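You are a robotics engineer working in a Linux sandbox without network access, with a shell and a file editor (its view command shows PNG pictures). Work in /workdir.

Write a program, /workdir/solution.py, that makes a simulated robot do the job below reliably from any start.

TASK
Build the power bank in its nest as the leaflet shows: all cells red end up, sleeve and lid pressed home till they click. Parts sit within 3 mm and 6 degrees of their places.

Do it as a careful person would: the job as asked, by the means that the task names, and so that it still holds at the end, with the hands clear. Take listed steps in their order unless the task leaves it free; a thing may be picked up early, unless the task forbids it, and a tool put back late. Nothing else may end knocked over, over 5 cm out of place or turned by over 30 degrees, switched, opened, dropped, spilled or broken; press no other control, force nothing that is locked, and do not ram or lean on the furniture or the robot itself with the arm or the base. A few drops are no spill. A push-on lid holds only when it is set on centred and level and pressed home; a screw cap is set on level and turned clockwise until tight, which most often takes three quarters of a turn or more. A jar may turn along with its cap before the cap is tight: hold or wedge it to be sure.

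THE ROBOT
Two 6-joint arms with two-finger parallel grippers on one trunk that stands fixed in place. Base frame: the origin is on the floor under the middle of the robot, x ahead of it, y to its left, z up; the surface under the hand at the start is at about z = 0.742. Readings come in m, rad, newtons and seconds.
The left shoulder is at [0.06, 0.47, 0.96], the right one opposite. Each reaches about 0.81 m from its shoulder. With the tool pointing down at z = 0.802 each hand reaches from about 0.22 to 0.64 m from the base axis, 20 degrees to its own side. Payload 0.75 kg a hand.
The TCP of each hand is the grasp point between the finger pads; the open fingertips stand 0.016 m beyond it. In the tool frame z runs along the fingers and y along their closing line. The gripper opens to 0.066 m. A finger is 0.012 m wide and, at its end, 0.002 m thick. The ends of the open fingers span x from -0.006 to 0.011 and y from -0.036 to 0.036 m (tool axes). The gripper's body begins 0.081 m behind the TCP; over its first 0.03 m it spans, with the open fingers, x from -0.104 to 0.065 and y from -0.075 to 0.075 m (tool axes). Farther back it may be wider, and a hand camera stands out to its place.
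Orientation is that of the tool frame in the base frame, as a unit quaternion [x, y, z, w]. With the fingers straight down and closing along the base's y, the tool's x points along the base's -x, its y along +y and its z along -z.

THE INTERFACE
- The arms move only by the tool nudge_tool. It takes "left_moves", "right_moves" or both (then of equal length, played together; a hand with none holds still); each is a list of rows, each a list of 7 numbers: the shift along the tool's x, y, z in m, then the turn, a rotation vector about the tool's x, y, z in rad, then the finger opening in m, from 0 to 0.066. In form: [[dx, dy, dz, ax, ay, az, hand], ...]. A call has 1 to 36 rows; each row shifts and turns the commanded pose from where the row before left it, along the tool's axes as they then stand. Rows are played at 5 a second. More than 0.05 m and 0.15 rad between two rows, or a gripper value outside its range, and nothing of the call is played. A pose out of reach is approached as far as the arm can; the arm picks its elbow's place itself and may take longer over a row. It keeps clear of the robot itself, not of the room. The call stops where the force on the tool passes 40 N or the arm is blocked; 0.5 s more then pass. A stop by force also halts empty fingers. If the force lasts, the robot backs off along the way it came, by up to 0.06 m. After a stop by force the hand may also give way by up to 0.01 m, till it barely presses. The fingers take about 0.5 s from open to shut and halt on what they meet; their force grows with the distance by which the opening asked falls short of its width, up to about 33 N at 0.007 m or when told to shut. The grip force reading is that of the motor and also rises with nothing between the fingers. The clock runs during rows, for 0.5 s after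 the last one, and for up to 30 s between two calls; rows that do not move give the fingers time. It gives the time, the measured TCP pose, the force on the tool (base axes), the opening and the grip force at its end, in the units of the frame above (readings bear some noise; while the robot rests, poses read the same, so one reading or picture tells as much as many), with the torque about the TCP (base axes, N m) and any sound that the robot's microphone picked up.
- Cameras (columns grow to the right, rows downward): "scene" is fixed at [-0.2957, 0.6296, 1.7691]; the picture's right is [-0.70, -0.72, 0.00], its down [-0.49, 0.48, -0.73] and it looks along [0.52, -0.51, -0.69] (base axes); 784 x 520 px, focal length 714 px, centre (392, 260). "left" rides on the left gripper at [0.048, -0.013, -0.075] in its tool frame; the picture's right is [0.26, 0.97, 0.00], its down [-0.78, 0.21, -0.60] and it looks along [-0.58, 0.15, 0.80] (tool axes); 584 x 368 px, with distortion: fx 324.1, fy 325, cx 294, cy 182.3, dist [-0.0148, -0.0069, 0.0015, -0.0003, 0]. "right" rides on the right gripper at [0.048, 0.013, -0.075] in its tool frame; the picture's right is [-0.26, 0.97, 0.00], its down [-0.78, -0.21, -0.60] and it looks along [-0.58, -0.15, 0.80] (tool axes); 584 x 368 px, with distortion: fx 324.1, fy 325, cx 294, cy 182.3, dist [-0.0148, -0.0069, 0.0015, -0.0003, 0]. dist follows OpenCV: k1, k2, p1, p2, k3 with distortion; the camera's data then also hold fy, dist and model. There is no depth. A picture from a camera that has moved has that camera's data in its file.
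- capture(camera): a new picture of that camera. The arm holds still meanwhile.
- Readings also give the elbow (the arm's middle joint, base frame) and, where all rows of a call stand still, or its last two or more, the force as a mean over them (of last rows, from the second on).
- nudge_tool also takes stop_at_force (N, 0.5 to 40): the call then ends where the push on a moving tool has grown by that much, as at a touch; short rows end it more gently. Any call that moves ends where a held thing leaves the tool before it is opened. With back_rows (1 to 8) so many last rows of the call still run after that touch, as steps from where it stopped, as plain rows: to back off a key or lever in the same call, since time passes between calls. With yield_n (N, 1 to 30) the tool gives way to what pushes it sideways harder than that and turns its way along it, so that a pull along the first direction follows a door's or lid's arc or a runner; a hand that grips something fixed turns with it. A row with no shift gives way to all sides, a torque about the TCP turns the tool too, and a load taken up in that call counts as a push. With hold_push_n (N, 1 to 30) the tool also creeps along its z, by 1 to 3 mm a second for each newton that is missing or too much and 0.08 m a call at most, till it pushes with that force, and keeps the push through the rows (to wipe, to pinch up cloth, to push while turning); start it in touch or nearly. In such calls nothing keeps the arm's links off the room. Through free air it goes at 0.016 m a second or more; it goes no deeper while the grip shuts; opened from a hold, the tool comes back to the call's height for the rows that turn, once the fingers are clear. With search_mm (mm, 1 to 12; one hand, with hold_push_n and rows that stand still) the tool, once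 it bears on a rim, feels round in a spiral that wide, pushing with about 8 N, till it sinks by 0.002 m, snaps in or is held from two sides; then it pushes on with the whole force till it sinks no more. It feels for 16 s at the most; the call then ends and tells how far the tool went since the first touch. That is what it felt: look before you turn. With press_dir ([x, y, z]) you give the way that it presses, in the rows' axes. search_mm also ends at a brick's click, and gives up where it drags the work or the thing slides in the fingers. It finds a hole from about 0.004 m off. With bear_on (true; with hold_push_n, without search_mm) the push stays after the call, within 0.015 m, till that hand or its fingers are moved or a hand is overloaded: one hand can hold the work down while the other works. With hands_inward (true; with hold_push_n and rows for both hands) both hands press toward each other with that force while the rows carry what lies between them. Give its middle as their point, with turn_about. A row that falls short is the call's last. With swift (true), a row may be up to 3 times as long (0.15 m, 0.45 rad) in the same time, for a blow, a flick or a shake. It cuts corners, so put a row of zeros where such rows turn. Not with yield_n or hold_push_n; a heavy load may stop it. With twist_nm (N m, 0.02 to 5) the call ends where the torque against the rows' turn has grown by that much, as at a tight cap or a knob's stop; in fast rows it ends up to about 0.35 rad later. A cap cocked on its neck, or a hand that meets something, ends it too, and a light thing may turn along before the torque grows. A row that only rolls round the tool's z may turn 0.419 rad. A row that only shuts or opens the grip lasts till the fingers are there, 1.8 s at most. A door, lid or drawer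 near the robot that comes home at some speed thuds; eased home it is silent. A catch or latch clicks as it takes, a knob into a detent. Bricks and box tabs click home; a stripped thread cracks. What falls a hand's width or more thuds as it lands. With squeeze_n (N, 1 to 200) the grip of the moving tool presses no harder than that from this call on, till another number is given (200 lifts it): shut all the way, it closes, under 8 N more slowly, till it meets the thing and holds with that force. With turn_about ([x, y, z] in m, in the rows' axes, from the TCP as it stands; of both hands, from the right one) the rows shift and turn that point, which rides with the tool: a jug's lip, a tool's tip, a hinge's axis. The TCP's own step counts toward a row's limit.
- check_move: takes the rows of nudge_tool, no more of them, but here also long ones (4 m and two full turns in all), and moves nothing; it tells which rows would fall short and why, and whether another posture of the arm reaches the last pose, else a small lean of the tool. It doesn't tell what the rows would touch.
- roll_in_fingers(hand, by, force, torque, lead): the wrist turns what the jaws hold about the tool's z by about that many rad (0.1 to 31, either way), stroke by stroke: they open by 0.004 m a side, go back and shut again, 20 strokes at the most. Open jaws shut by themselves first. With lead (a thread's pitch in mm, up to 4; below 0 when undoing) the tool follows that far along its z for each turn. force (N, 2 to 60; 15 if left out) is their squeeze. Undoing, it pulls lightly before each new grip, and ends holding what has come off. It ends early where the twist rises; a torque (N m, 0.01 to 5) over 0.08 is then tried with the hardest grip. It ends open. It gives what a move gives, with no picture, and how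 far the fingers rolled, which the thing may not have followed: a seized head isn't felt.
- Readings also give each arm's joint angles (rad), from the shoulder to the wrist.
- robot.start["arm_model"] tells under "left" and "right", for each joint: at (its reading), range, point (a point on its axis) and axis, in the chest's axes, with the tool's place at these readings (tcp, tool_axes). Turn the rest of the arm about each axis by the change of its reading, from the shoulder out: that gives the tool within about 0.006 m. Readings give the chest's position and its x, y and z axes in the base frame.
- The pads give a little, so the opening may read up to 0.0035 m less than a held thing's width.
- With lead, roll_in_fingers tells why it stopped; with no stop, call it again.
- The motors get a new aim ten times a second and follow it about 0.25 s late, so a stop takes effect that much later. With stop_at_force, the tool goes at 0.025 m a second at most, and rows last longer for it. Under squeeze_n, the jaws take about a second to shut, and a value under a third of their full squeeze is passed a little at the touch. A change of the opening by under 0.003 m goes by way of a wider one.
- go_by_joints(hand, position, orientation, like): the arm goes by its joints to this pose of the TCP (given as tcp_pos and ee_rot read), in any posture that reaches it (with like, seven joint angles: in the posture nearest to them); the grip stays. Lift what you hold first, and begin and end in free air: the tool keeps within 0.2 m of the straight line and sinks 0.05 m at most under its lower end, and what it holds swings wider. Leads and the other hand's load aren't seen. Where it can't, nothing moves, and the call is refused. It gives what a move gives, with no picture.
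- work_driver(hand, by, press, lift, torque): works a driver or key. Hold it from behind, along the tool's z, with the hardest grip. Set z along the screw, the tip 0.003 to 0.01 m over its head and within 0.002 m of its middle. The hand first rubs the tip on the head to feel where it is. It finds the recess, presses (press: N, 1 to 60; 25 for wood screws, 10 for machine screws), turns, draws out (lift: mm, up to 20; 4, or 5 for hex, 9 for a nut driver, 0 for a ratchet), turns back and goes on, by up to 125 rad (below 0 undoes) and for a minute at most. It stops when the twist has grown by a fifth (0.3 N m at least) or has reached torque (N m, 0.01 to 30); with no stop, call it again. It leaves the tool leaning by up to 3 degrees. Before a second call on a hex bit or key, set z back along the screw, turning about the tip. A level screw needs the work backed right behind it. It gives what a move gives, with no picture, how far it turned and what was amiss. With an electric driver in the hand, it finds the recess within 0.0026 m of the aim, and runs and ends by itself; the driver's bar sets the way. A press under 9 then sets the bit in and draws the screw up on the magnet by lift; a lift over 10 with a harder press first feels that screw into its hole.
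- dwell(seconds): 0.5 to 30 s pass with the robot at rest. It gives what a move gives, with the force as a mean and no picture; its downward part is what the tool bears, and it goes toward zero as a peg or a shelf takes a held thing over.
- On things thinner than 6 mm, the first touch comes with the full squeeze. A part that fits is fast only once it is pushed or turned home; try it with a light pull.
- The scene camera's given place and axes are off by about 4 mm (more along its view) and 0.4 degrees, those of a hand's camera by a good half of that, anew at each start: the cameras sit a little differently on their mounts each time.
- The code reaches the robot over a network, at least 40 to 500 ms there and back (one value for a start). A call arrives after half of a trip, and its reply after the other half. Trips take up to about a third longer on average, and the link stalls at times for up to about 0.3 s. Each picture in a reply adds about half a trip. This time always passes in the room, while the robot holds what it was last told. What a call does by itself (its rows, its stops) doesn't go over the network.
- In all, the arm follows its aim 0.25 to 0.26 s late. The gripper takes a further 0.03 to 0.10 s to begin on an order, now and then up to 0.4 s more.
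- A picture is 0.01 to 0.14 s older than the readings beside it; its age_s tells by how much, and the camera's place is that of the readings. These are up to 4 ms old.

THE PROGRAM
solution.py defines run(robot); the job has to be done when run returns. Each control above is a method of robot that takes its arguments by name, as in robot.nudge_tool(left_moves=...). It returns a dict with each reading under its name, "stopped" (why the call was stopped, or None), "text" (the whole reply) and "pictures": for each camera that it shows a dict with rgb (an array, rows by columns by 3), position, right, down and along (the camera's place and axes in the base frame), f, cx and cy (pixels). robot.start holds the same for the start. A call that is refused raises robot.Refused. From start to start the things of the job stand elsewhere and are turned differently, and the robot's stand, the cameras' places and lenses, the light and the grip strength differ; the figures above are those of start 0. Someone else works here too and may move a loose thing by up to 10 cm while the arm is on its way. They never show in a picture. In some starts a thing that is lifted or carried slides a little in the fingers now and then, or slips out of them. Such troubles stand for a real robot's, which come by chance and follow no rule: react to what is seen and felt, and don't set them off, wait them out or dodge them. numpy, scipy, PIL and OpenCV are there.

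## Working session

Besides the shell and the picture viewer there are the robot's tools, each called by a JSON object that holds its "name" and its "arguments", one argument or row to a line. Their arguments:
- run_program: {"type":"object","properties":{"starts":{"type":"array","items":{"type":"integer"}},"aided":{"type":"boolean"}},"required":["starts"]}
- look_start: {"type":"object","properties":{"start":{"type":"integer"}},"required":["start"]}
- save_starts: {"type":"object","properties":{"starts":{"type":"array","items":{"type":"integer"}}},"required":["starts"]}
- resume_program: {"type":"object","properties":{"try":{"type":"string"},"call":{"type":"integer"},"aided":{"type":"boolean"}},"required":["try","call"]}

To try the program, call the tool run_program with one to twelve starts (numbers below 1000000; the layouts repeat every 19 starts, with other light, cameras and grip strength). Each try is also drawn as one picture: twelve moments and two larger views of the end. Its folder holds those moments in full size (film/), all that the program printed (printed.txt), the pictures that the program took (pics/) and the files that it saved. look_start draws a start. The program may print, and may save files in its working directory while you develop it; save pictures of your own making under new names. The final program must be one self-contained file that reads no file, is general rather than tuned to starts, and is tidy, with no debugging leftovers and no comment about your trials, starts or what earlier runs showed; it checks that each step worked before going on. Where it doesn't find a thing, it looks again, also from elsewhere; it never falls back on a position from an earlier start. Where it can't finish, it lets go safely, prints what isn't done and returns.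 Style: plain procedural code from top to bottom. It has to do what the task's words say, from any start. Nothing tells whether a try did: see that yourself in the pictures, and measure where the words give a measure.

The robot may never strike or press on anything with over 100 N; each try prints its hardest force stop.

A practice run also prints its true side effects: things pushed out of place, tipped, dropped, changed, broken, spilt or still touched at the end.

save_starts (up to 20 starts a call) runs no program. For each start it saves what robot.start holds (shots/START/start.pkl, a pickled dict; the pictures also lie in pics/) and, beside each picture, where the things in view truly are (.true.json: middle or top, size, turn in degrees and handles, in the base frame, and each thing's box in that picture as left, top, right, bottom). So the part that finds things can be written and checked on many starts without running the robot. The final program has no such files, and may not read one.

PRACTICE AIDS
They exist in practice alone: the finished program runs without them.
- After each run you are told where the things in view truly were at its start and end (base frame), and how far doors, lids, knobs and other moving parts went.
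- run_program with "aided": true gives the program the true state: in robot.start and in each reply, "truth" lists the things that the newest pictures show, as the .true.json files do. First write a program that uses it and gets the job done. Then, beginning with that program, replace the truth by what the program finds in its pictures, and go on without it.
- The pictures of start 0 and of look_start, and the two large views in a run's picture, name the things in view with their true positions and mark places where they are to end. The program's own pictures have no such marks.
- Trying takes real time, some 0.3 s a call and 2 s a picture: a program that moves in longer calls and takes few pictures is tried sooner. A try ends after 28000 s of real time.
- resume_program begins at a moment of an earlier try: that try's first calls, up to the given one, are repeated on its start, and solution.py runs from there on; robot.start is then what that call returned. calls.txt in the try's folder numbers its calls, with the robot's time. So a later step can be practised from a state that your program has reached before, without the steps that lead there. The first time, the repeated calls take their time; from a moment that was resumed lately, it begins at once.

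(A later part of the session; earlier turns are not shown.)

```bash
cd /workdir; cat src/n_handle.py src/o_main.py
```

```text
# ----------------------------------------------------------------------------
# Handling: picking up, lowering into a place, letting go.
# ----------------------------------------------------------------------------

SQUEEZE = 32
LIGHT_PUSH = 4 * MM
PUSHES = (1, 1.5, 2, 3.5, 5, 6, 7, 8, 9, 10, 11, 12.5, 14, 15.5, 17)
FEEL_ROUND = np.array([(0, 0, 0), (0, 0, 0), (1, 0, 0), (-1, 0, 0), (0, 1, 0), (0, -1, 0)]) * 1.2 * MM


def lower(job, arm, miss_of, until, entry=-np.inf, within=0.9 * MM):
    """Lowers the tool till it is `until` above its goal or is held up, steering by the miss that
    `miss_of` tells. Above the height `entry` it is in free air, and goes no lower till the
    level miss is small enough for the height that is left. Gives the height that it has got to."""
    height, stuck, waits = -miss_of()[2], 0, 0
    for _ in range(80):
        miss = miss_of()
        sunk, height = height + miss[2], -miss[2]
        free = height > entry
        if free and sunk > MM:
            arm.drag = np.clip(bearing(arm), 0, 8 * MM)
        pressed = bearing(arm) - arm.drag
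        stuck = stuck + 1 if pressed > 0.6 * LIGHT_PUSH and sunk < 0.4 * MM else 0
        to_go = height - (max(entry, until) if height > entry - 2 * MM else until)
        wait = free and waits < 14 and size(miss[:2]) > within + np.clip(0.2 * (to_go - 3 * MM), 0, 2.5 * MM)
        if stuck > 3 or height < until + 0.5 * MM and not wait:
            break
        sink = min(np.clip(0.5 * to_go, 2.5 * MM, 8 * MM), height - until + 0.5 * MM) * (not wait)
        steer(job, arm, miss, max(min(sink, LIGHT_PUSH * (1 + free) - pressed), -MM), free)
        waits += wait
    return -miss_of()[2]


def come_down_to(job, arm, tool):
    follow(job, arm, [motor_angles(arm, tool)], stride=15 * MM)


def grips(arm, thing):
    return abs(arm.gap - width_of(thing) + MM) < 3 * MM


def check_table(job, arm, thing, close=False):
    """Makes sure that whatever shows in the picture has stayed where it was. From `close` by, the thing has to show."""
    expected = [(other, other.pose) for other in known(job)]
    view = take_stock(job, arm)
    fit = view.fits.get(thing.name)
    missed = not thing.built and not confirmed(view, thing) and (close or fit and fit.shown > 0.6)
    for other, T in expected:
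        gone = other.pose is None or other is thing and missed
        if gone or size(step_between(T, other.pose) / np.repeat([20 * MM, 20 * DEG], 3)) > 1:
            raise Trouble(f"the {other.kind} is not where it was")


def grasp(job, arm, thing, grip):
    def miss():
        return apply(thing.pose @ grip, TIP) - apply(tool_pose(arm), TIP)

    clear = max(apply(thing.pose, thing.form["corners"])[:, 2].max() - apply(thing.pose @ grip, TIP)[2], 0)
    arm.opening = WIDE_OPEN
    travel(job, arm, raised(thing.pose @ grip, clear + HOVER))
    doubt(job, thing, free_axes(thing, thing.pose, (3, 3, 0.5), 0.3, 3))
    check_table(job, arm, thing)
    come_down_to(job, arm, raised(thing.pose @ grip, clear + 28 * MM))
    come_down_to(job, arm, raised(thing.pose @ grip, clear + 14 * MM))
    check_table(job, arm, thing, close=True)
    arm.opening = opening_for(thing)
    by_touch = apply(thing.pose @ grip, TIP)[2] < MAT + 2 * MM and thing.height < 5 * MM
    height = lower(job, arm, miss, *((-3 * MM, 2 * MM) if by_touch else (0,)), within=1.2 * MM)
    for other in [job.named["stand"], *loose_things(job)]:
        if other.pose is not None and other is not thing and size(middle_of(other) - middle_of(thing)) < 0.2:
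            doubt(job, other, free_axes(other, other.pose, (1.2, 1.2, 0.1), 0.2, 1))
    if height > (3.5 if by_touch else 2) * MM:
        raise Trouble(f"the fingers do not get round the {thing.kind}")
    set_opening(job, arm, 0, squeeze_n=SQUEEZE)
    if not grips(arm, thing):
        set_opening(job, arm, max(opening_for(thing), arm.gap + 6 * MM))
        raise Trouble(f"the {thing.kind} is not in the fingers")
    take_hold(job, arm, thing)


def pick_up(job, arm, thing, grip):
    grasp(job, arm, thing, grip)
    rise(job, arm, HOVER)
    get_clear(job, arm)
    check_load(job, arm, thing)


def take_hold(job, arm, thing):
    """The jaws centre the thing and square it to their closing line; the rest stays as it was seen."""
    middle = pose(UP * thing.height / 2)
    held = inv(tool_pose(arm)) @ thing.pose @ middle
    axis = held[:3, 2 if thing.folds == ROUND or on_its_side(thing) else 1]
    held = moved(held, np.r_[0, -held[1, 3], 0, np.cross(axis, unit(axis * ((1, 0, 1) if thing.folds == ROUND else (0, 1, 0))))])
    held, thing.lay = held @ inv(middle), is_lying(thing)
    believe(job, thing, held, spread_of((0, 0.3, 0), (0.4, 0, 0.4)) + slide_in_jaws(held, 1, 1.5), arm)


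def slide_in_jaws(held, shift, angle):
    """The covariance of a slide along the pads, and of a swing about the line between them."""
    X = carried_to(TIP, held[:3, 3])
    return X @ spread_of((shift, 0.05, shift), (0.05, angle, 0.05)) @ X.T


def allow_for_swing(job, view, thing):
    """Starts a held thing's estimate anew if the picture shows it clearly slid or swung in the fingers."""
    def fit_at(swing, shift, angle):
        held = pose(TIP, about_y(swing * DEG)) @ pose(-TIP) @ thing.pose
        spread = axes @ slide_in_jaws(held, shift, angle) @ axes.T + spread_of(0.4, 0.4)
        return locate(view, thing.form, tool @ held, spread, blinds, 2)

    tool, blinds = tool_pose(view.arm), blinds_for(job, view, thing)
    axes = np.kron(np.eye(2), tool[:3, :3])
    steady = fit_at(0, 0.8, 1.5)
    swung = max(filter(None, (fit_at(swing, 2.5, 2.5) for swing in (0, -5, 5, -10, 10, -16, 16))),
                key=lambda fit: fit.evidence, default=None)
    if swung and swung.support > thing.fair and (not steady or swung.evidence > steady.evidence + 12):
        held = inv(tool) @ swung.pose
        believe(job, thing, held, spread_of(0.3, 0.4) + slide_in_jaws(held, 1, 1.5), view.arm)


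def check_load(job, arm, thing, others=()):
    """Sees how the thing now sits in the fingers; tells whether the picture showed that."""
    if not grips(arm, thing):
        raise Trouble(f"the {thing.kind} is no longer in the fingers")
    for shift, angle, leeway in ((0.5, 1, 0), (2, 3, 0.12)):
        view = look(job, arm, others)
        allow_for_swing(job, view, thing)
        doubt(job, thing, slide_in_jaws(thing.pose, shift, angle))
        fit = track(job, view, thing, blinds_for(job, view, thing), leeway)
        if fit and fit.counts:
            return True
    return False


def landmarks(job, place):
    nest = job.named["nest"]
    return [nest] + [place.base] * (place.base is not nest) if place.base else []


def miss_of_place(thing, place):
    return pose_at(place)[:3, 3] - pose_of(thing)[:3, 3]


def put_down(job, arm, thing, place, spin):
    """Lowers the held thing into a place. Where it meets the rim, it is lifted and tried a little aside."""
    def tool_goal():
        return pose_at(place) @ spin @ inv(thing.pose)

    def miss():
        return miss_of_place(thing, place) + aside

    around, clicks = landmarks(job, place), job.clicks
    seated = max(place.lift + MM, 2 * MM) if place.base else place.lift + 6 * MM
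    for base in around[1:]:
        doubt(job, base, spread_of((0.3, 0.3, 0.1), (0.1, 0.1, 0.3)))
    travel(job, arm, raised(tool_goal(), place.entry + HOVER))
    check_load(job, arm, thing, around)
    come_down_to(job, arm, raised(tool_goal(), place.entry + 30 * MM))
    for aside in FEEL_ROUND:
        come_down_to(job, arm, raised(tool_goal(), place.entry + 17 * MM))
        if not check_load(job, arm, thing, around) and place.base:
            raise Trouble(f"the {thing.kind} does not show in the fingers")
        if place.base:
            lower(job, arm, miss, max(place.entry + 6 * MM, place.lift + 3 * MM), within=1.5 * MM)
            look(job, arm, [thing, *around])
        height = lower(job, arm, miss, place.lift or -MM, place.entry, 0.9 * MM if place.base else 5 * MM)
        if place.lift > place.entry:
            look(job, arm, [thing, *around])
            height = lower(job, arm, miss, place.lift, place.entry, 0.4 * MM)
        if height < max(seated, place.entry - 4 * MM) or job.clicks > clicks:
            return
        seated = min(seated, height - 0.8 * MM)
        rise(job, arm, 28 * MM)
    raise Trouble(f"the {thing.kind} does not go into its place")


def press_home(job, arm, clicks, most):
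    """Pushes harder and harder till there have been more than `clicks` clicks, or up to the force `most`.
    It goes no further than it must, because an overloaded catch pops open again."""
    anchor = arm.joints
    for force in PUSHES:
        if job.clicks == clicks and force <= most:
            bear_down(job, arm, anchor, force)


def let_go(job, arm, thing, place):
    """Eases the grip, then opens as wide as there is room, with the arm slack so that it does not spring aside."""
    if not place.lift or thing.built:
        slacken(job, arm)
    tool, cloud = tool_pose(arm), cloud_of(known(job))
    openings = [opening_for(thing, margin * MM) for margin in (8 if place.base else 30, 6, 4.5, 3.2, 1.5)]
    rooms = [distance_to(jaws_shape(round(opening / MM)), tool, cloud, 2 * MM) for opening in openings]
    spread = free_axes(thing, pose_at(place), 2.5, 3, 2)
    if place.base:
        believe_on(job, thing, place.base, place.offset, spread)
    else:
        believe(job, thing, raised(pose_of(thing), place.offset[2, 3] - pose_of(thing)[2, 3]), spread)
    send(job, arm, np.zeros((2, 6)), squeeze_n=3)
    set_opening(job, arm, openings[-1])
    opening = openings[np.argmax(np.array(rooms) >= min(1.5 * MM, rooms[-1]))]
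    if opening > arm.opening + 3 * MM:
        set_opening(job, arm, opening)
    rise(job, arm, HOVER)
    set_opening(job, arm, WIDE_OPEN)


def point_at(job, thing, top):
    """Takes the shut fingertips to just over the point `top` of a thing; gives the arm."""
    turns = [about_z(heading * DEG) @ about_y(np.pi - slant * DEG)
             for heading in range(0, 360, 20) for slant in range(-30, 31, 15)]
    tools = np.array([pose(apply(thing.pose, top) - R @ TIP, R) for R in turns])
    cloud = cloud_of(other for other in known(job) if other is not thing)
    options = [(cost + crowding(arm, thing, thing.pose, raised(tool, 3 * MM), 0, cloud), arm, tool)
               for arm in job.arms.values()
               for cost, tool in zip(posture_cost(arm, tools) + posture_cost(arm, raised(tools, HOVER)), tools)
               if np.isfinite(cost)]
    cost, arm, tool = min(options, key=lambda option: option[0], default=(np.inf, None, None))
    if not np.isfinite(cost):
        raise Trouble(f"the fingers cannot get at the {thing.kind}")
    arm.opening = WIDE_OPEN
    travel(job, arm, raised(tool, HOVER))
    check_table(job, arm, thing)
    arm.opening = 0
    come_down_to(job, arm, raised(pose(apply(thing.pose, top) - tool[:3, :3] @ TIP, tool[:3, :3]), 18 * MM))
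    lower(job, arm, lambda: apply(thing.pose, top) - apply(tool_pose(arm), TIP), 3.5 * MM, 3.5 * MM, 1.5 * MM)
    return arm


def lift_off(job, arm):
    """The shoulder alone takes the fingertips off what they bear on, so that they do not drag it."""
    slacken(job, arm)
    follow(job, arm, [arm.joints - np.eye(6)[1] * 0.012], stride=6 * MM)
    rise(job, arm, HOVER)
    set_opening(job, arm, WIDE_OPEN)


def slide(job, thing, shift):
    """Drags a thing a little way with the fingertips; gives the arm."""
    points = apply(thing.pose, thing.cloud) - middle_of(thing)
    top = thing.cloud[np.argmax(points[:, 2] - np.linalg.norm(points[:, :2], axis=1))]
    arm = point_at(job, thing, top)
    lower(job, arm, lambda: apply(thing.pose, top) - apply(tool_pose(arm), TIP), -12 * MM, np.inf)
    shift_aim(job, arm, shift, stride=3 * MM)
    lift_off(job, arm)
    return arm


def press_lid(job, lid, most):
    """Presses on the lid between its openings. Held in the jaws, it would jerk the sleeve off its catch."""
    clicks = job.clicks
    arm = point_at(job, lid, np.array([0, 3 * MM, lid.height]))
    try:
        press_home(job, arm, clicks, most)
    finally:
        lift_off(job, arm)


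def press_sleeve(job, sleeve, most):
    """Grips the sleeve where it stands and presses it down; a push on the lid does not make its catch take."""
    leg, clicks = plan(job, sleeve, [sleeve.seat], [], known(job), np.eye(4)), job.clicks
    if not leg:
        raise Trouble("the fingers cannot get at the sleeve")
    grasp(job, leg.arm, sleeve, leg.grip)
    try:
        press_home(job, leg.arm, clicks, most)
    finally:
        let_go(job, leg.arm, sleeve, sleeve.seat)
# ----------------------------------------------------------------------------
# The job.
# ----------------------------------------------------------------------------

ORDER = ("cap", "green", "cage", *["cell"] * 6, "blue", "red", "button", "sleeve", "lid")
LATCHING = ("sleeve", "lid")
MOST_LEGS = 24
TIP_OVERS = ((0.55, 2), (0.72, 2), (0.72, 15), (0.82, 28), (0.85, 42))  # share of the steepest lean, and drop in mm
SEATS = {  # what a part sits on and where; over that, the heights of the first touch and of letting go; in mm
    "cap": ("nest", (0, 0, 0.2), 3.5, (0,)),
    "green": ("cap", (0, 0, 7.8), 5.2, (6.5, 8, 9.5, 11, 13)),
    "cage": ("cap", (0, 0, 9.4), 3.6, (0,)),
    "cell": ("cage", (0, 0, 0.9), 35, (10, 14, 18, 22, 26)),
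    "blue": ("cage", (0, 0, 67.4), 13, (2.5,)),
    "red": ("cage", (0, 0, 74.1), 5.4, (1.8,)),
    "button": ("red", (*SWITCH, 3.65), 3.7, (1.2,)),
    "sleeve": ("cap", (0, 0, 7), 85, (2,)),
    "lid": ("sleeve", (0, 0, 75.4), 7, (2.5,)),
}


def begin(robot):
    """The records of both arms and of all things. Each camera's mount is trued up on its own fingers."""
    names = [name for kind in KINDS for name in ([f"cell {k + 1}" for k in range(6)] if kind == "cell" else [kind])]
    job = Record(robot=robot, reply=robot.start, arms={}, things=[], clicks=0, pops=0, setbacks=0, faced=[], hints=[], followed=[],
                 dice=np.random.default_rng(0),
                 spread=block_diag(ARM_SPREAD, ARM_SPREAD, np.zeros((6 * len(names) + 6,) * 2)),
                 mat=np.zeros(GROUND.shape[:2], bool), unseen=np.ones(GROUND.shape[:2]))
    for k, name in enumerate(names + ["leaflet"]):
        sort = name.split()[0]
        job.things.append(Record(name=name, kind=sort, pose=None, holder=None, built=False, fallen=False, slot=48 + 6 * k,
                                 **vars(KINDS.get(sort) or kind(leaflet_shape(), "pale"))))
    job.named = {thing.name: thing for thing in job.things}
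    for k, hand in enumerate(HANDS):
        joints = joints_read(robot.start, hand)
        mount = inv(tool_at(hand, joints)) @ view_of(robot.start["pictures"][hand]).stated
        job.arms[hand] = Record(hand=hand, slot=24 * k, joints=joints, zeros=np.zeros(6), mount=mount,
                                stated_mount=mount, base=np.eye(4), wobble=np.zeros(6), aim=joints,
                                aim_known=False, opening=WIDE_OPEN, gap=robot.start[hand + "_opening"],
< truncated lines 307-318 >
...built and thing.kind == sort]
    return [site(job.named[base], offset, entry * MM, lift * MM, lift / 8) for offset in offsets for lift in lifts
            if all(size((job.named[base].pose @ offset)[:3, 3] - other) > 10 * MM for other in taken)]


def seat_under(job, thing):
    """The free seat that a part is in or right over, if there is one."""
    seats = seats_for(job, thing.kind) if job.named[SEATS[thing.kind][0]].pose is not None else []
    return min((place for place in seats if size(miss_of_place(thing, place)[:2]) < 12 * MM),
               key=lambda place: size(miss_of_place(thing, place)[:2]), default=None)


def room_on_mat(job, thing, points):
    """How far points are from the edge of the bare mat, and from all things but this one."""
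    def indices(points):
        return np.moveaxis(points[..., :2] - GROUND[0, 0, :2], -1, 0) / PITCH

    free = np.uint8(job.mat)
    taken = np.round(indices(cloud_of(other for other in known(job) if other is not thing))).astype(int)
    free[tuple(np.clip(taken.T, 0, np.array(free.shape) - 1).T)] = 0
    room = cv2.distanceTransform(np.pad(free, 1), cv2.DIST_L2, 5)[1:-1, 1:-1] * PITCH
    return map_coordinates(room, indices(points), order=1)


def spots_for(job, thing, R=np.eye(3), count=12, drop=0.0, cost=0.0):
    """Places on the bare mat, away from the nest, where a thing that is turned by R can be set down or dropped."""
    stance = resting(thing.form, R)
    half = np.abs(apply(stance, thing.form["corners"]))[:, :2].max(axis=0)
    if drop:
        half = np.maximum(half, thing.form["high"][:2]) + 4 * MM + 0.2 * drop
    footprint = np.array(list(itertools.product(*np.linspace(-half, half, 5).T, [0])))
    points, yaws = GROUND[job.mat], np.arange(0, 360 / (thing.folds if R[2, 2] == 1 else 1), 30) * DEG
    spots = np.c_[np.repeat(points[:, :2], len(yaws), axis=0), np.tile(yaws, len(points))]
    room = room_on_mat(job, thing, laid_out(spots, footprint)).min(axis=1).reshape(-1, len(yaws))
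    away = np.linalg.norm(points - job.named["nest"].pose[:3, 3], axis=1, keepdims=True) - size(half)
    costs = 3 * np.maximum(1 - room / (45 * MM), 0) + 3 * np.maximum(1 - away / 0.14, 0)
    scores = (room > 14 * MM) * (away > 70 * MM) * (away < 0.39) / (1 + costs + 5 * np.abs(points[:, 1:2]))
    return [site(None, level(points[k], yaws[i]) @ stance, drop, drop, cost + costs[k, i])
            for k in best_apart(points * (1, 1, 0), scores.mean(axis=1), 45 * MM, count) for i in np.flatnonzero(scores[k])]


def tip_overs(job, thing):
    """Places where a part that has fallen over is let go leaning, so that it falls upright."""
    axis, half = ((1, 0, 0), thing.width / 2) if on_its_side(thing) else ((0, 1, 0), thing.form["high"][0])
    steepest = np.array(axis) * np.arctan2(half, thing.height / 2)
    return [place for rank, (share, drop) in enumerate(TIP_OVERS) for side in (SIDES if thing.folds == 1 else (1,))
            for place in spots_for(job, thing, turn(side * share * steepest), 4, drop * MM, 2 + 2 * rank)]


def on_nest(job, thing):
    local = apply(inv(job.named["nest"].pose) @ pose_of(thing), thing.cloud)
    return (np.abs(local[:, :2]) < (52 * MM, 45 * MM)).all(axis=1).any()


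def way_for(job, thing, to_seat, obstacles=None):
    """The next leg toward a thing's seat, or else toward a spot where it stands upright and out of the way."""
    upright, lying = spots_for(job, thing), []
    if is_lying(thing) and thing.kind == "cell":
        lying = spots_for(job, thing, LYING[:3, :3])
    elif is_lying(thing):
        to_seat, upright = False, upright + tip_overs(job, thing)
        angles = (90, -90) if thing.height > 5 * MM else (180,)
        lying = [place for angle in angles for place in spots_for(job, thing, about_y(angle * DEG), 6)]
    goals, spots = (seats_for(job, thing.kind), upright + lying) if to_seat else (upright, lying)
    if not goals or width_of(thing) > WIDE_OPEN - 6 * MM:
        return None
    best = None
    for rank, lean in enumerate([np.eye(4), *leans_for(thing)]):
        if not best or best.cost > RELAY_COST * (1 + rank + is_lying(thing)):
            leg = plan(job, thing, goals, spots, obstacles or known(job), lean)
            if leg:
                leg.cost += RELAY_COST * (min(rank, 0.5) if is_lying(thing) else rank)
            best = cheapest([best, leg])
    return best and Record(**vars(best), thing=thing, to_seat=to_seat)


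def hindrance(job, leg):
    """The loose thing that is most in the way of the hand on this leg."""
    def room(other):
        jaws, cloud = jaws_shape(round(opening_for(leg.thing) / MM)), cloud_of([other])
        return min(distance_to(form, T, cloud) for form in (HAND, jaws) for T in (leg.thing.pose @ leg.grip, leg.tool))

    return min((other for other in loose_things(job) if other is not leg.thing), key=room, default=None)


def cheapest(legs):
    return min(filter(None, legs), key=lambda leg: leg.cost, default=None)


def next_leg(job, sort):
    """What to move next so that a thing of this sort gets built in."""
    for thing in known(job):
        if thing.holder:
            to_seat = thing.kind == sort and job.setbacks % 2 == 0
            return way_for(job, thing, to_seat) or way_for(job, thing, False)
    loose = loose_things(job)
    astray = [thing for thing in loose if is_lying(thing) or on_nest(job, thing)]
    leg = cheapest(way_for(job, thing, thing.kind == sort) for thing in astray)
    if leg:
        return leg
    wanted = [thing for thing in loose if thing.kind == sort]
    leg = cheapest(way_for(job, thing, True) for thing in wanted)
    if not leg or leg.cost > 2 * RELAY_COST:
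        fixed = [thing for thing in known(job) if thing.built or not thing.width]
        free = cheapest(way_for(job, thing, True, fixed) for thing in wanted)
        if free and (not leg or leg.cost > free.cost + RELAY_COST):
            return way_for(job, hindrance(job, free), False) or leg
    return leg


def sits_in(thing, T, place):
    """Whether a thing at T is down in its seat."""
    local = inv(pose_at(place)) @ T
    height, tilt = {"cell": (5, 6), "button": (2, 7), "lid": (3.2, 3)}.get(thing.kind, (2, 2.5))
    middle = apply(local, thing.form["middle"]) - thing.form["middle"]
    return size(middle[:2]) < 2.5 * MM and middle[2] < height * MM and tilt_of(local) < tilt * DEG


def inspect(job, arm, thing, place):
    """Makes sure that a thing sits in its seat: it has to fit the picture there about as well as
    anywhere near. If in doubt, it is looked at from a second and a third side."""
    snug = free_axes(thing, pose_at(place), (0.6, 0.6, 0.3), 0.3, 0.8)
    for _ in range(3):
        view = look(job, arm, [*landmarks(job, place), thing])
        blinds, free_fit = blinds_for(job, view, thing), view.fits[thing.name]
        if thing.kind == "cell" and confirmed(view, thing) and red_end_seen(view, thing.pose, blinds) == False:
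            turn_ends(job, thing)
            raise Trouble("the cell is the wrong way up")
        fits = (free_fit, locate(view, thing.form, pose_at(place), 2 * snug, blinds))
        if thing.built or confirmed(view, thing) and any(
                fit.support > free_fit.support - 0.04 and sits_in(thing, fit.pose, place) for fit in filter(None, fits)):
            believe_on(job, thing, place.base, place.offset, snug)
            track(job, view, thing, blinds)
            thing.built, thing.seat = True, place
            return
        doubt(job, thing, free_axes(thing, thing.pose, 1.5, 2, 2))
        arm = face(job, middle_of(thing) + thing.form["middle"][2] * UP, 0.17 + thing.form["radius"], thing) or arm
    raise Trouble(f"the {thing.kind} does not sit in its place")


def carry(job, leg):
    thing, arm = leg.thing, leg.arm
    if not thing.holder:
        pick_up(job, arm, thing, leg.grip)
        leg = way_for(job, thing, leg.to_seat) or leg
    clicks = job.clicks
    try:
        put_down(job, arm, thing, leg.place, leg.spin)
        if leg.place.base and thing.kind == "sleeve":
            press_home(job, arm, clicks, PUSHES[-1])
            if job.clicks == clicks and miss_of_place(thing, leg.place)[2] < -3 * MM:
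                raise Trouble("the sleeve does not go down")
    except Trouble:
        if not (job.clicks > clicks and seat_under(job, thing) and grips(arm, thing)):
            raise
    let_go(job, arm, thing, leg.place)
    thing.built, thing.seat = job.clicks > clicks, leg.place
    if leg.place.base:
        inspect(job, arm, thing, leg.place)
    elif leg.place.lift:
        lose(job, thing)
    elif not confirmed(take_stock(job, arm), thing):
        raise Trouble(f"the {thing.kind} does not stand where it was put")


def settle(job, sort, clicked):
    """Sees to a part that has come to lie in its seat, or has caught on its rim; tells whether there is one."""
    for thing in loose_things(job):
        place = thing.kind == sort and not is_lying(thing) and seat_under(job, thing)
        if place and sits_in(thing, thing.pose, place) and (clicked or sort not in LATCHING):
            arm = face(job, middle_of(thing) + thing.form["middle"][2] * UP, 0.17 + thing.form["radius"], thing)
        elif place and sort == "green":
            way = miss_of_place(thing, place) + 15 * MM * thing.pose[:3, 2]
            arm = slide(job, thing, unit(way * (1, 1, 0)) * (size(miss_of_place(thing, place)[:2]) + 5 * MM))
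            doubt(job, place.base, spread_of((1, 1, 0.1), (0.1, 0.1, 1)))
            believe_on(job, thing, place.base, place.offset, spread_of(2.5, (3, 3, 2)))
        else:
            continue
        if arm:
            inspect(job, arm, thing, place)
            return True
    return False


def work_loose(job, sort):
    """Where no way is found for a part, it is first looked at anew, and then drawn away from
    what is next to it; a far one also toward the robot."""
    for thing in [thing for thing in loose_things(job) if thing.kind == sort][:1]:
        if job.setbacks % 2:
            others = cloud_of(other for other in known(job) if other is not thing)
            away = middle_of(thing) - others[np.linalg.norm(others - middle_of(thing), axis=1).argmin()]
            way = unit(away * (1, 1, 0)) - (2 * (middle_of(thing)[0] > 0.56), 0, 0)
            slide(job, thing, about_z(job.dice.normal(0, 0.1 * job.setbacks)) @ unit(way) * 40 * MM)
            thing.fallen = True
            lose(job, thing)
        else:
            unsettle(job, thing)


def get_ready(job):
    """Notices a thing that has left the fingers, and takes the hands out from among the things."""
    for arm in job.arms.values():
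        thing = load_of(job, arm)
        if thing and not grips(arm, thing):
            thing.fallen, place = True, seat_under(job, thing)
            if place:
                believe_on(job, thing, place.base, raised(place.offset, 3 * MM), free_axes(thing, pose_at(place), 2, 3, 2))
                unsettle(job, thing)
            else:
                lose(job, thing)
        get_clear(job, arm)


def make_fast(job):
    """Presses on lid and sleeve, as far as they are on, till each is held by its catch; tells whether they are.
    Pressing the lid may pop the sleeve's catch open, so the sleeve comes last."""
    presses = [(press, job.named[sort]) for press, sort in ((press_lid, "lid"), (press_sleeve, "sleeve"))
               if job.named[sort].built]
    for most, (press, thing) in itertools.product((11, 14, 17), presses):
        if job.clicks - job.pops < len(presses):
            try:
                get_ready(job)
                press(job, thing, most)
            except Trouble as trouble:
                print(f"Setback: {trouble}.")
    return job.clicks - job.pops >= len(presses)


def build_in(job, sort):
    """Gets one more thing of this sort into its seat; tells whether that worked."""
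    done, clicks, stuck, job.setbacks = sum(thing.built for thing in job.things), job.clicks, 0, 0
    for _ in range(MOST_LEGS):
        leg = None
        try:
            get_ready(job)
            at_hand = any(thing.kind == sort and not thing.built for thing in known(job))
            search(job, 8 if at_hand and job.named["nest"].pose is not None else 30)
            if job.named["nest"].pose is None:
                return False
            if job.setbacks % 4 == 3 or not settle(job, sort, job.clicks > clicks):
                leg = next_leg(job, sort)
                stuck = 0 if leg else stuck + 1
                if not leg:
                    work_loose(job, sort)
                    raise Trouble(f"no way is found to take the {sort} to its place")
                carry(job, leg)
        except Trouble as trouble:
            print(f"Setback: {trouble}.")
            job.setbacks += 1
            for thing in loose_things(job):
                if thing is leg.thing if leg else thing.kind == sort and seat_under(job, thing):
                    unsettle(job, thing)
        if sum(thing.built for thing in job.things) > done:
            if make_fast(job) or job.clicks > clicks:
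                return True
            job.named[sort].built = False
            unsettle(job, job.named[sort])
        if stuck > 5:
            break
    return False


def stands_in_nest(job):
    """Whether the bank, judged by its lid, has stayed in its place under the pressing."""
    lid = job.named["lid"]
    doubt(job, lid, spread_of(3, 2))
    for _ in range(3):
        with contextlib.suppress(Trouble):
            arm = face(job, middle_of(lid), 0.25, lid)
            if arm and confirmed(look(job, arm, [job.named["nest"], lid]), lid):
                local = inv(job.named["nest"].pose) @ lid.pose
                if size(local[:2, 3]) < 3 * MM and size(local[:3, 0] - (1, 0, 0)) + tilt_of(local) < 6 * DEG:
                    return True
    return False


def finish(job):
    """Sets down whatever is still held, and takes both hands away."""
    for arm in job.arms.values():
        for _ in range(3):
            with contextlib.suppress(Trouble):
                get_ready(job)
                leg = load_of(job, arm) and way_for(job, load_of(job, arm), False)
                if leg:
                    carry(job, leg)
                park(job, arm)


def build(job):
    """Builds the parts in, one after the other; tells what is not done."""
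    left = list(ORDER[sum(thing.built for thing in job.things):])
    while left and build_in(job, left[0]):
        left.pop(0)
    if not left and job.clicks - job.pops < len(LATCHING):
        left.append("a catch has not clicked")
    if not left and not stands_in_nest(job):
        left.append("the bank does not stand true in its nest")
    return left


def run(robot):
    job = begin(robot)
    survey(job)
    search(job)
    left = build(job)
    finish(job)
    print(f"Not done: {', '.join(left)}." if left else "The power bank is built; sleeve and lid have clicked.")
```

```bash
cd /workdir; cat src/a_geom.py src/c_parts.py src/d_kin.py | cut -c1-200
```

```text
import contextlib
import itertools
from functools import lru_cache
from types import SimpleNamespace as Record

import cv2
import numpy as np
from scipy.linalg import block_diag
from scipy.ndimage import map_coordinates
from scipy.spatial import ConvexHull
from scipy.spatial.transform import Rotation

# ----------------------------------------------------------------------------
# Geometry. Poses are 4 x 4 matrices in the base frame, lengths are in metres.
# ----------------------------------------------------------------------------

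MM = 0.001
DEG = np.pi / 180
UP = np.array([0.0, 0.0, 1.0])


def unit(v):
    v = np.asarray(v, float)
    return v / np.maximum(np.linalg.norm(v, axis=-1, keepdims=True), 1e-12)


def turn(rotvec):
    return cv2.Rodrigues(np.asarray(rotvec, float))[0]


def rotvec_of(R):
    return Rotation.from_matrix(R).as_rotvec()


def pose(position=(0, 0, 0), R=np.eye(3)):
    T = np.eye(4)
    T[:3, :3], T[:3, 3] = R, position
    return T


def level(position, yaw=0.0):
    return pose(position, turn(UP * yaw))


def inv(T):
    return pose(-T[:3, :3].T @ T[:3, 3], T[:3, :3].T)


def apply(T, points):
    return np.asarray(points) @ T[:3, :3].T + T[:3, 3]


def moved(T, step):
    """T shifted by step[:3] and turned about its own origin by step[3:], in base axes."""
    step = np.r_[step, 0, 0, 0][:6]
    return pose(T[:3, 3] + step[:3], turn(step[3:]) @ T[:3, :3])


def raised(T, height):
    """Takes one pose or a stack of them."""
    T = np.array(T)
    T[..., 2, 3] += height
    return T


def step_between(A, B):
    return np.r_[B[:3, 3] - A[:3, 3], rotvec_of(B[:3, :3] @ A[:3, :3].T)]


def yaw_of(T):
    return np.arctan2(T[1, 0], T[0, 0])


def tilt_of(T):
    return np.arccos(np.clip(T[2, 2], -1, 1))


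def wrap(angle):
    return (angle + np.pi) % (2 * np.pi) - np.pi


def size(v):
    return float(np.linalg.norm(v))


def some_of(rows, count):
    return rows[np.linspace(0, len(rows) - 1, min(len(rows), count)).astype(int)]
# ----------------------------------------------------------------------------
# The kit, the things around it and the gripper, as shapes.
# ----------------------------------------------------------------------------

TABLE, MAT = 0.742, 0.7415
SIDES = (1, -1)
POCKETS = [(x, y) for x in (-22, 0, 22) for y in (-11, 11)]
SWITCH = (0, -11.5)
TIP = np.array([3.6, 0, 16.0]) * MM
TIP_HALF_WIDTH = 4.9 * MM
WIDE_OPEN = 66 * MM


def block(x, y, length, width, radius, z0, z1, inside=EITHER, weight=1.0):
    return solid(x, y, length, width, radius, z0, z1) + rim(x, y, length, width, radius, z1, inside, weight)


def cylinder(diameter, height, weight=1.0):
    radius = diameter / 2
    return (block(0, 0, diameter, diameter, radius, 0, height, EITHER, weight) + ring(0, 0, diameter, 0)
            + flanks(0, 0, diameter, diameter, radius, 0, height))


def board(length, width):
    return block(0, 0, length, width, 2.3, 0, 1.6) + underside(rim(0, 0, length, width, 2.3, 0))


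def nest_shape():
    """The nest's origin is the middle of its plate's top; the yellow stripe lies toward -y."""
    pieces = block(0, 0, 110, 92, 5, -6.5, -0.9, BRIGHTER) + rim(0, -40.35, 60.6, 8.3, 0, 0)
    for k in SIDES:
        pieces += solid(k * 66, 0, 22, 23.5, 0, -6.5, -3.7) + solid(k * 68, 0, 9, 9, 4.5, -3.7, -1)
        pieces += line((k * 77, -11, -3.7), (k * 77, 11, -3.7), (-k, 0, 0), BRIGHTER)
        for m in SIDES:
            pieces += line((k * 57, m * 11.75, -3.7), (k * 76, m * 11.75, -3.7), (0, -m, 0), BRIGHTER)
            pieces += block(k * 41.8, m * 23.65, 4.75, 18.8, 0, 0, 3.2, BRIGHTER, 0.5)
            pieces += block(k * 30.7, m * 30.55, 14.7, 4.75, 0, 0, 3.2, BRIGHTER, 0.5)
    return shape(pieces)


def cap_shape():
    return shape(block(0, 0, 76, 54, 3.5, 0, 7) + rim(0, 0, 76, 54, 3.5, 0, EITHER, 0.5)
                 + rim(0, 0, 72.3, 50.2, 2.2, 13) + rim(0, 0, 69.4, 47.5, 0, 13, DARKER)
                 + rim(0, 0, 69.4, 47.5, 0, 7, BRIGHTER, 0.5) + walls(72.3, 50.2, 1.4, 7, 13, 1))


def green_shape():
    pieces = board(67.5, 45.6)
    for x, y in POCKETS:
        pieces += ring(x, y, 9.5, 2.46, BRIGHTER)
    return shape(pieces)


def cage_shape():
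    pieces = (rim(0, 0, 68, 46, 2.5, 36, BRIGHTER) + rim(0, 0, 68, 46, 2.5, 0, BRIGHTER, 0.3)
              + flanks(0, 0, 68, 46, 2.5, 0, 36, BRIGHTER) + walls(68, 46, 2.3, 0, 36, 2)
              + solid(0, 0, 66, 2.6, 0, 0, 36))
    for x, y in POCKETS:
        pieces += rim(x, y, 19.35, 19.35, 0, 36, DARKER) + underside(rim(x, y, 19.35, 19.35, 0, 0, DARKER))
    for k in SIDES:
        pieces += solid(k * 11, 0, 2.6, 44, 0, 0, 36) + block(k * 11, 0, 4, 4, 2, 36, 79.5, BRIGHTER)
        pieces += flanks(k * 11, 0, 4, 4, 2, 36, 79, EITHER, 0.7)
    return shape(pieces)


def cell_shape():
    return shape(cylinder(18.3, 63.6, 0.5) + block(0, 0, 15.65, 15.65, 7.825, 63.6, 64.5, EITHER, 2)
                 + ring(0, 0, 8, 65))


def blue_shape():
    pieces = board(66, 44)
    for k in SIDES:
        pieces += ring(k * 11, 0, 5.6, 1.6, DARKER, 2) + block(k * 27, 0, 4.9, 36, 0, 1.6, 6.7)
        pieces += rim(k * 27, 0, 4.9, 36, 0, 1.6, DARKER, 0.5) + underside(ring(k * 11, 0, 5.6, 0))
    for x, y in POCKETS:
        pieces += underside(ring(x, y, 9.5, -0.9, BRIGHTER))
    return shape(pieces)


def red_shape():
    pieces = (board(66, 44) + block(-22, -11, 9.5, 9.5, 0, 1.6, 2.4)
              + block(22, -11, 9, 9, 0, 1.6, 5.7) + block(*SWITCH, 7.9, 7.9, 0, 1.6, 3.65, BRIGHTER)
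              + block(*SWITCH, 4.8, 4.8, 2.4, 3.65, 7.35, DARKER))
    for k in SIDES:
        pieces += ring(k * 11, 0, 5.55, 1.6, DARKER, 2) + block(k * 19, 12, 14.7, 7.25, 0, 1.6, 10.1, BRIGHTER)
        pieces += underside(ring(k * 11, 0, 5.55, 0))
    return shape(pieces)


def button_shape():
    return shape(cylinder(12, 10) + block(0, 0, 9.9, 9.9, 4.95, 10, 11.5) + underside(ring(0, 0, 10, 0, DARKER)))


def sleeve_shape():
    return shape(rim(0, 0, 76, 53.9, 4.2, 79.4, BRIGHTER) + rim(0, 0, 72.75, 50.7, 2.7, 79.4, DARKER)
                 + rim(0, 0, 76, 53.9, 4.2, 0, EITHER, 0.7) + flanks(0, 0, 76, 53.9, 4.2, 0, 79.4)
                 + rim(0, 0, 72.75, 50.7, 2.7, 0) + walls(76, 54, 1.6, 0, 79.4, 3))


def lid_shape():
    def holes(z, inside):
        return ring(*SWITCH, 14.5, z, inside) + rim(19, 12, 15.25, 7.8, 0, z, inside) + rim(-19, 12, 15.25, 7.8, 0, z, inside)

    pieces = (block(0, 0, 76, 54, 4.3, 11.4, 13) + holes(13, DARKER) + walls(76, 54, 3.2, 4, 11.4, 3)
              + walls(72.3, 50.2, 1.4, 0, 4, 1))
    pieces += underside(holes(11.3, EITHER) + rim(0, 0, 76, 54, 4.3, 4, EITHER, 0.5) + rim(0, 0, 72.3, 50.2, 2.2, 0, EITHER, 0.3)
                        + rim(0, 0, 69.4, 47.5, 0, 0, DARKER) + rim(0, 0, 69.4, 47.5, 0, 11.3, BRIGHTER, 0.3))
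    for k in range(4):
        pieces += ring(14.2 + 4.57 * k, -12, 2.9, 13, BRIGHTER)
    return shape(pieces)


def stand_shape():
    pieces = block(0, 0, 250, 44, 5, 0, 23)
    for k in range(6):
        pieces += ring(40 * k - 100, 0, 20, 23, DARKER)
    return shape(pieces)


def leaflet_shape():
    """A tent card whose printed face looks toward -y."""
    return shape(hull([(k * 210, y, z) for k in SIDES for y, z in ((-96, 0), (96, 0), (0, 265))]))


def finger_solids(side, gap):
    """A finger's blade and its root, in the tool frame; `gap` is the opening in millimetres."""
    blade = [(-1.3, 0, 16), (8.5, 0, 16), (-1.3, 2.2, 16), (8.5, 2.2, 16), (-26, 6.4, -50), (22, 6.4, -50),
             (-22, 27, -50), (22, 27, -50), (-16, 21.5, -30), (17.8, 21.5, -30)]
    root = [(x, y, z) for x, z in ((-26, -50), (-22, -78), (22, -78), (31, -56), (31, -46), (20, -34))
            for y in (6.4, 28)]
    return [piece for part in (blade, root) for piece in hull([(x, side * (y + gap / 2), z) for x, y, z in part])]


@lru_cache(64)
def jaws_shape(gap):
    pieces = []
    for k in SIDES:
        y = k * gap / 2
        pieces += finger_solids(k, gap)
        pieces += line((-1.3, y - k * 0.1, 16), (-14.05, y + k * 3.35, -20), (0.3, k, 0), DARKER)
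        pieces += line((8.52, y + k * 2.2, 16), (14.85, y + k * 15.25, -15), (-1, 0, -0.3), DARKER)
        pieces += line((-0.3, y - k * 0.1, 16), (7.5, y - k * 0.1, 16), (0, k, -1), DARKER, 2)
    return shape(pieces)


def hand_shape():
    """The gripper without its fingers: rail, camera, front bracket and wrist."""
    return shape(solid(-3, 0, 68, 152, 0, -108, -75) + solid(48, 0, 38, 50, 0, -100, -67)
                 + solid(-82, 0, 74, 52, 0, -145, -94) + solid(-12, 0, 76, 76, 0, -215, -105))


HAND = hand_shape()
DECK = shape(solid(0, 0, 370, 1300, 0, 800, 838) + solid(0, 470, 350, 150, 0, 820, 915)
             + solid(0, -470, 350, 150, 0, 820, 915))


def kind(form, colour, width=0, height=0, tips=(), folds=1, fair=0.6, good=0.75, foot=(-0.5, 1), marks=()):
    """A part's body has this `width` and `height`, and is gripped with the fingertips at one of the
    heights `tips`. It looks the same after 1 / `folds` of a turn. A fit needs a support of `fair` where
    the thing is expected, and of `good` elsewhere. `foot` is its likely height over the mat with the
    doubt of that, and `marks` are points of a telling colour."""
    return Record(form=form, cloud=cloud_on(form), colour=colour, width=width * MM, height=height * MM,
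                  tips=np.array(tips) * MM, folds=folds, fair=fair, good=good, foot=np.array(foot) * MM, marks=marks)


def dots(colour, xs, ys, z):
    return [(colour, np.array([(x, y, z) for x in xs for y in ys]) * MM)]


ROUND = 24
KINDS = {
    "nest": kind(nest_shape(), "grey", good=0.7, foot=(6.4, 0.5), marks=dots("yellow", (-20, 0, 20), (-40.4,), 0)),
    "stand": kind(stand_shape(), "grey", folds=2, good=0.87),
    "cage": kind(cage_shape(), "grey", 46, 36, (18,), 2, good=0.82),
    "lid": kind(lid_shape(), "dark", 54, 13, (5.5,), fair=0.5),
    "green": kind(green_shape(), "green", 45.6, 1.6, (-1.5,), 2, foot=(12, 4)),
    "blue": kind(blue_shape(), "blue", 44, 1.6, (-3, 0, -1.5), 2, good=0.68, foot=(13, 4)),
    "red": kind(red_shape(), "red", 44, 1.6, (-2.5, 0, -1.5), foot=(12, 4)),
    "sleeve": kind(sleeve_shape(), "teal", 54, 79.4, (55, 35), 2, good=0.65),
    "cap": kind(cap_shape(), "dark", 54, 13, (2.5, 4.5), 2, fair=0.42, good=0.62),
    "cell": kind(cell_shape(), "green", 18.3, 65, (52, 44, 34, 16), ROUND, fair=0.5, good=0.66, foot=(1.5, 3),
                 marks=dots("red", (-4.2, 4.2), (-4.2, 4.2), 64.5)),
    "button": kind(button_shape(), "orange", 12, 11.5, (4,), ROUND, fair=0.5, good=0.66),
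}
# ----------------------------------------------------------------------------
# Kinematics. Joints: waist, shoulder, elbow, forearm roll, wrist bend, wrist roll.
# ----------------------------------------------------------------------------

HANDS = ("left", "right")
SHOULDER = {"left": np.array([0.06, 0.47, 0.96]), "right": np.array([0.06, -0.47, 0.96])}
UPPER_ARM, FOREARM, WRIST_TO_TCP, ELBOW_CRANK = 0.30594, 0.3, 0.1997, 0.1974
LOWEST = np.array([-3.054, -1.815, 0.1974, -3.054, -1.832, -3.054])
HIGHEST = np.array([3.054, 1.2217, 3.106, 3.054, 2.199, 3.054])


def about_y(a):
    return np.array([[np.cos(a), 0, np.sin(a)], [0, 1, 0], [-np.sin(a), 0, np.cos(a)]])


def about_z(a):
    return np.array([[np.cos(a), -np.sin(a), 0], [np.sin(a), np.cos(a), 0], [0, 0, 1]])


def chain(hand, q):
    """The tool's pose, and each joint's axis with a point on it."""
    waist = about_z(q[0])
    elbow = SHOULDER[hand] + waist @ about_y(q[1] + ELBOW_CRANK) @ UP * UPPER_ARM
    forearm = waist @ about_y(q[1] + q[2])
    wrist = elbow + forearm[:, 2] * FOREARM
    bent = forearm @ about_z(q[3]) @ about_y(q[4])
    tool = pose(wrist + bent[:, 2] * WRIST_TO_TCP, bent @ about_z(q[5]))
    axes = np.array([UP, waist[:, 1], waist[:, 1], forearm[:, 2], bent[:, 1], bent[:, 2]])
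    return tool, axes, np.array([SHOULDER[hand], SHOULDER[hand], elbow, wrist, wrist, wrist])


def tool_at(hand, q):
    return chain(hand, q)[0]


def jacobian(hand, q):
    tool, axes, points = chain(hand, q)
    return tool, np.c_[np.cross(axes, tool[:3, 3] - points), axes].T


def joints_for(hand, T):
    """The joint angles for a tool pose or a stack of poses, elbow up; NaN where it is too far away."""
    x, y, z = np.moveaxis(T[..., :3, 3] - T[..., :3, 2] * WRIST_TO_TCP - SHOULDER[hand], -1, 0)
    bend = (x * x + y * y + z * z - UPPER_ARM ** 2 - FOREARM ** 2) / (2 * UPPER_ARM * FOREARM)
    bend = np.where(np.abs(bend) <= 1, np.arccos(np.clip(bend, -1, 1)), np.nan)
    lean = np.arctan2(np.hypot(x, y), z) - np.arctan2(FOREARM * np.sin(bend), UPPER_ARM + FOREARM * np.cos(bend))
    waist, pitch = np.arctan2(y, x), lean + bend
    cw, sw, cp, sp = np.cos(waist), np.sin(waist), np.cos(pitch), np.sin(pitch)
    forearm = np.array([[cw * cp, sw * cp, -sp], [-sw, cw, 0 * cw], [cw * sp, sw * sp, cp]])
    R = np.einsum("ij...,...jk->ik...", forearm, T[..., :3, :3])
    return np.stack([waist, lean - ELBOW_CRANK, bend + ELBOW_CRANK, np.arctan2(R[1, 2], R[0, 2]),
                     np.arccos(np.clip(R[2, 2], -1, 1)), np.arctan2(R[2, 1], -R[2, 0])], axis=-1)


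def joints_near(hand, q, T, angle_error):
    """Sharpens coarse joint angles by a reading of the tool's pose."""
    weight = np.repeat([1 / (0.05 * MM), 1 / angle_error], 3)
    for _ in range(2):
        tool, J = jacobian(hand, q)
        q = q + np.linalg.lstsq(np.r_[J * weight[:, None], np.eye(6) / 0.001],
                                np.r_[step_between(tool, T) * weight, np.zeros(6)], rcond=None)[0]
    return q


def joints_read(reply, hand):
    q = np.array(reply[hand + "_joint angles"])[[0, 1, 3, 4, 5, 6]] * ((-1, 1, 1, -1, 1, -1) if hand == "left" else 1)
    T = pose(reply[hand + "_tcp_pos"], Rotation.from_quat(reply[hand + "_ee_rot"]).as_matrix())
    return joints_near(hand, q, T, 0.001)
```

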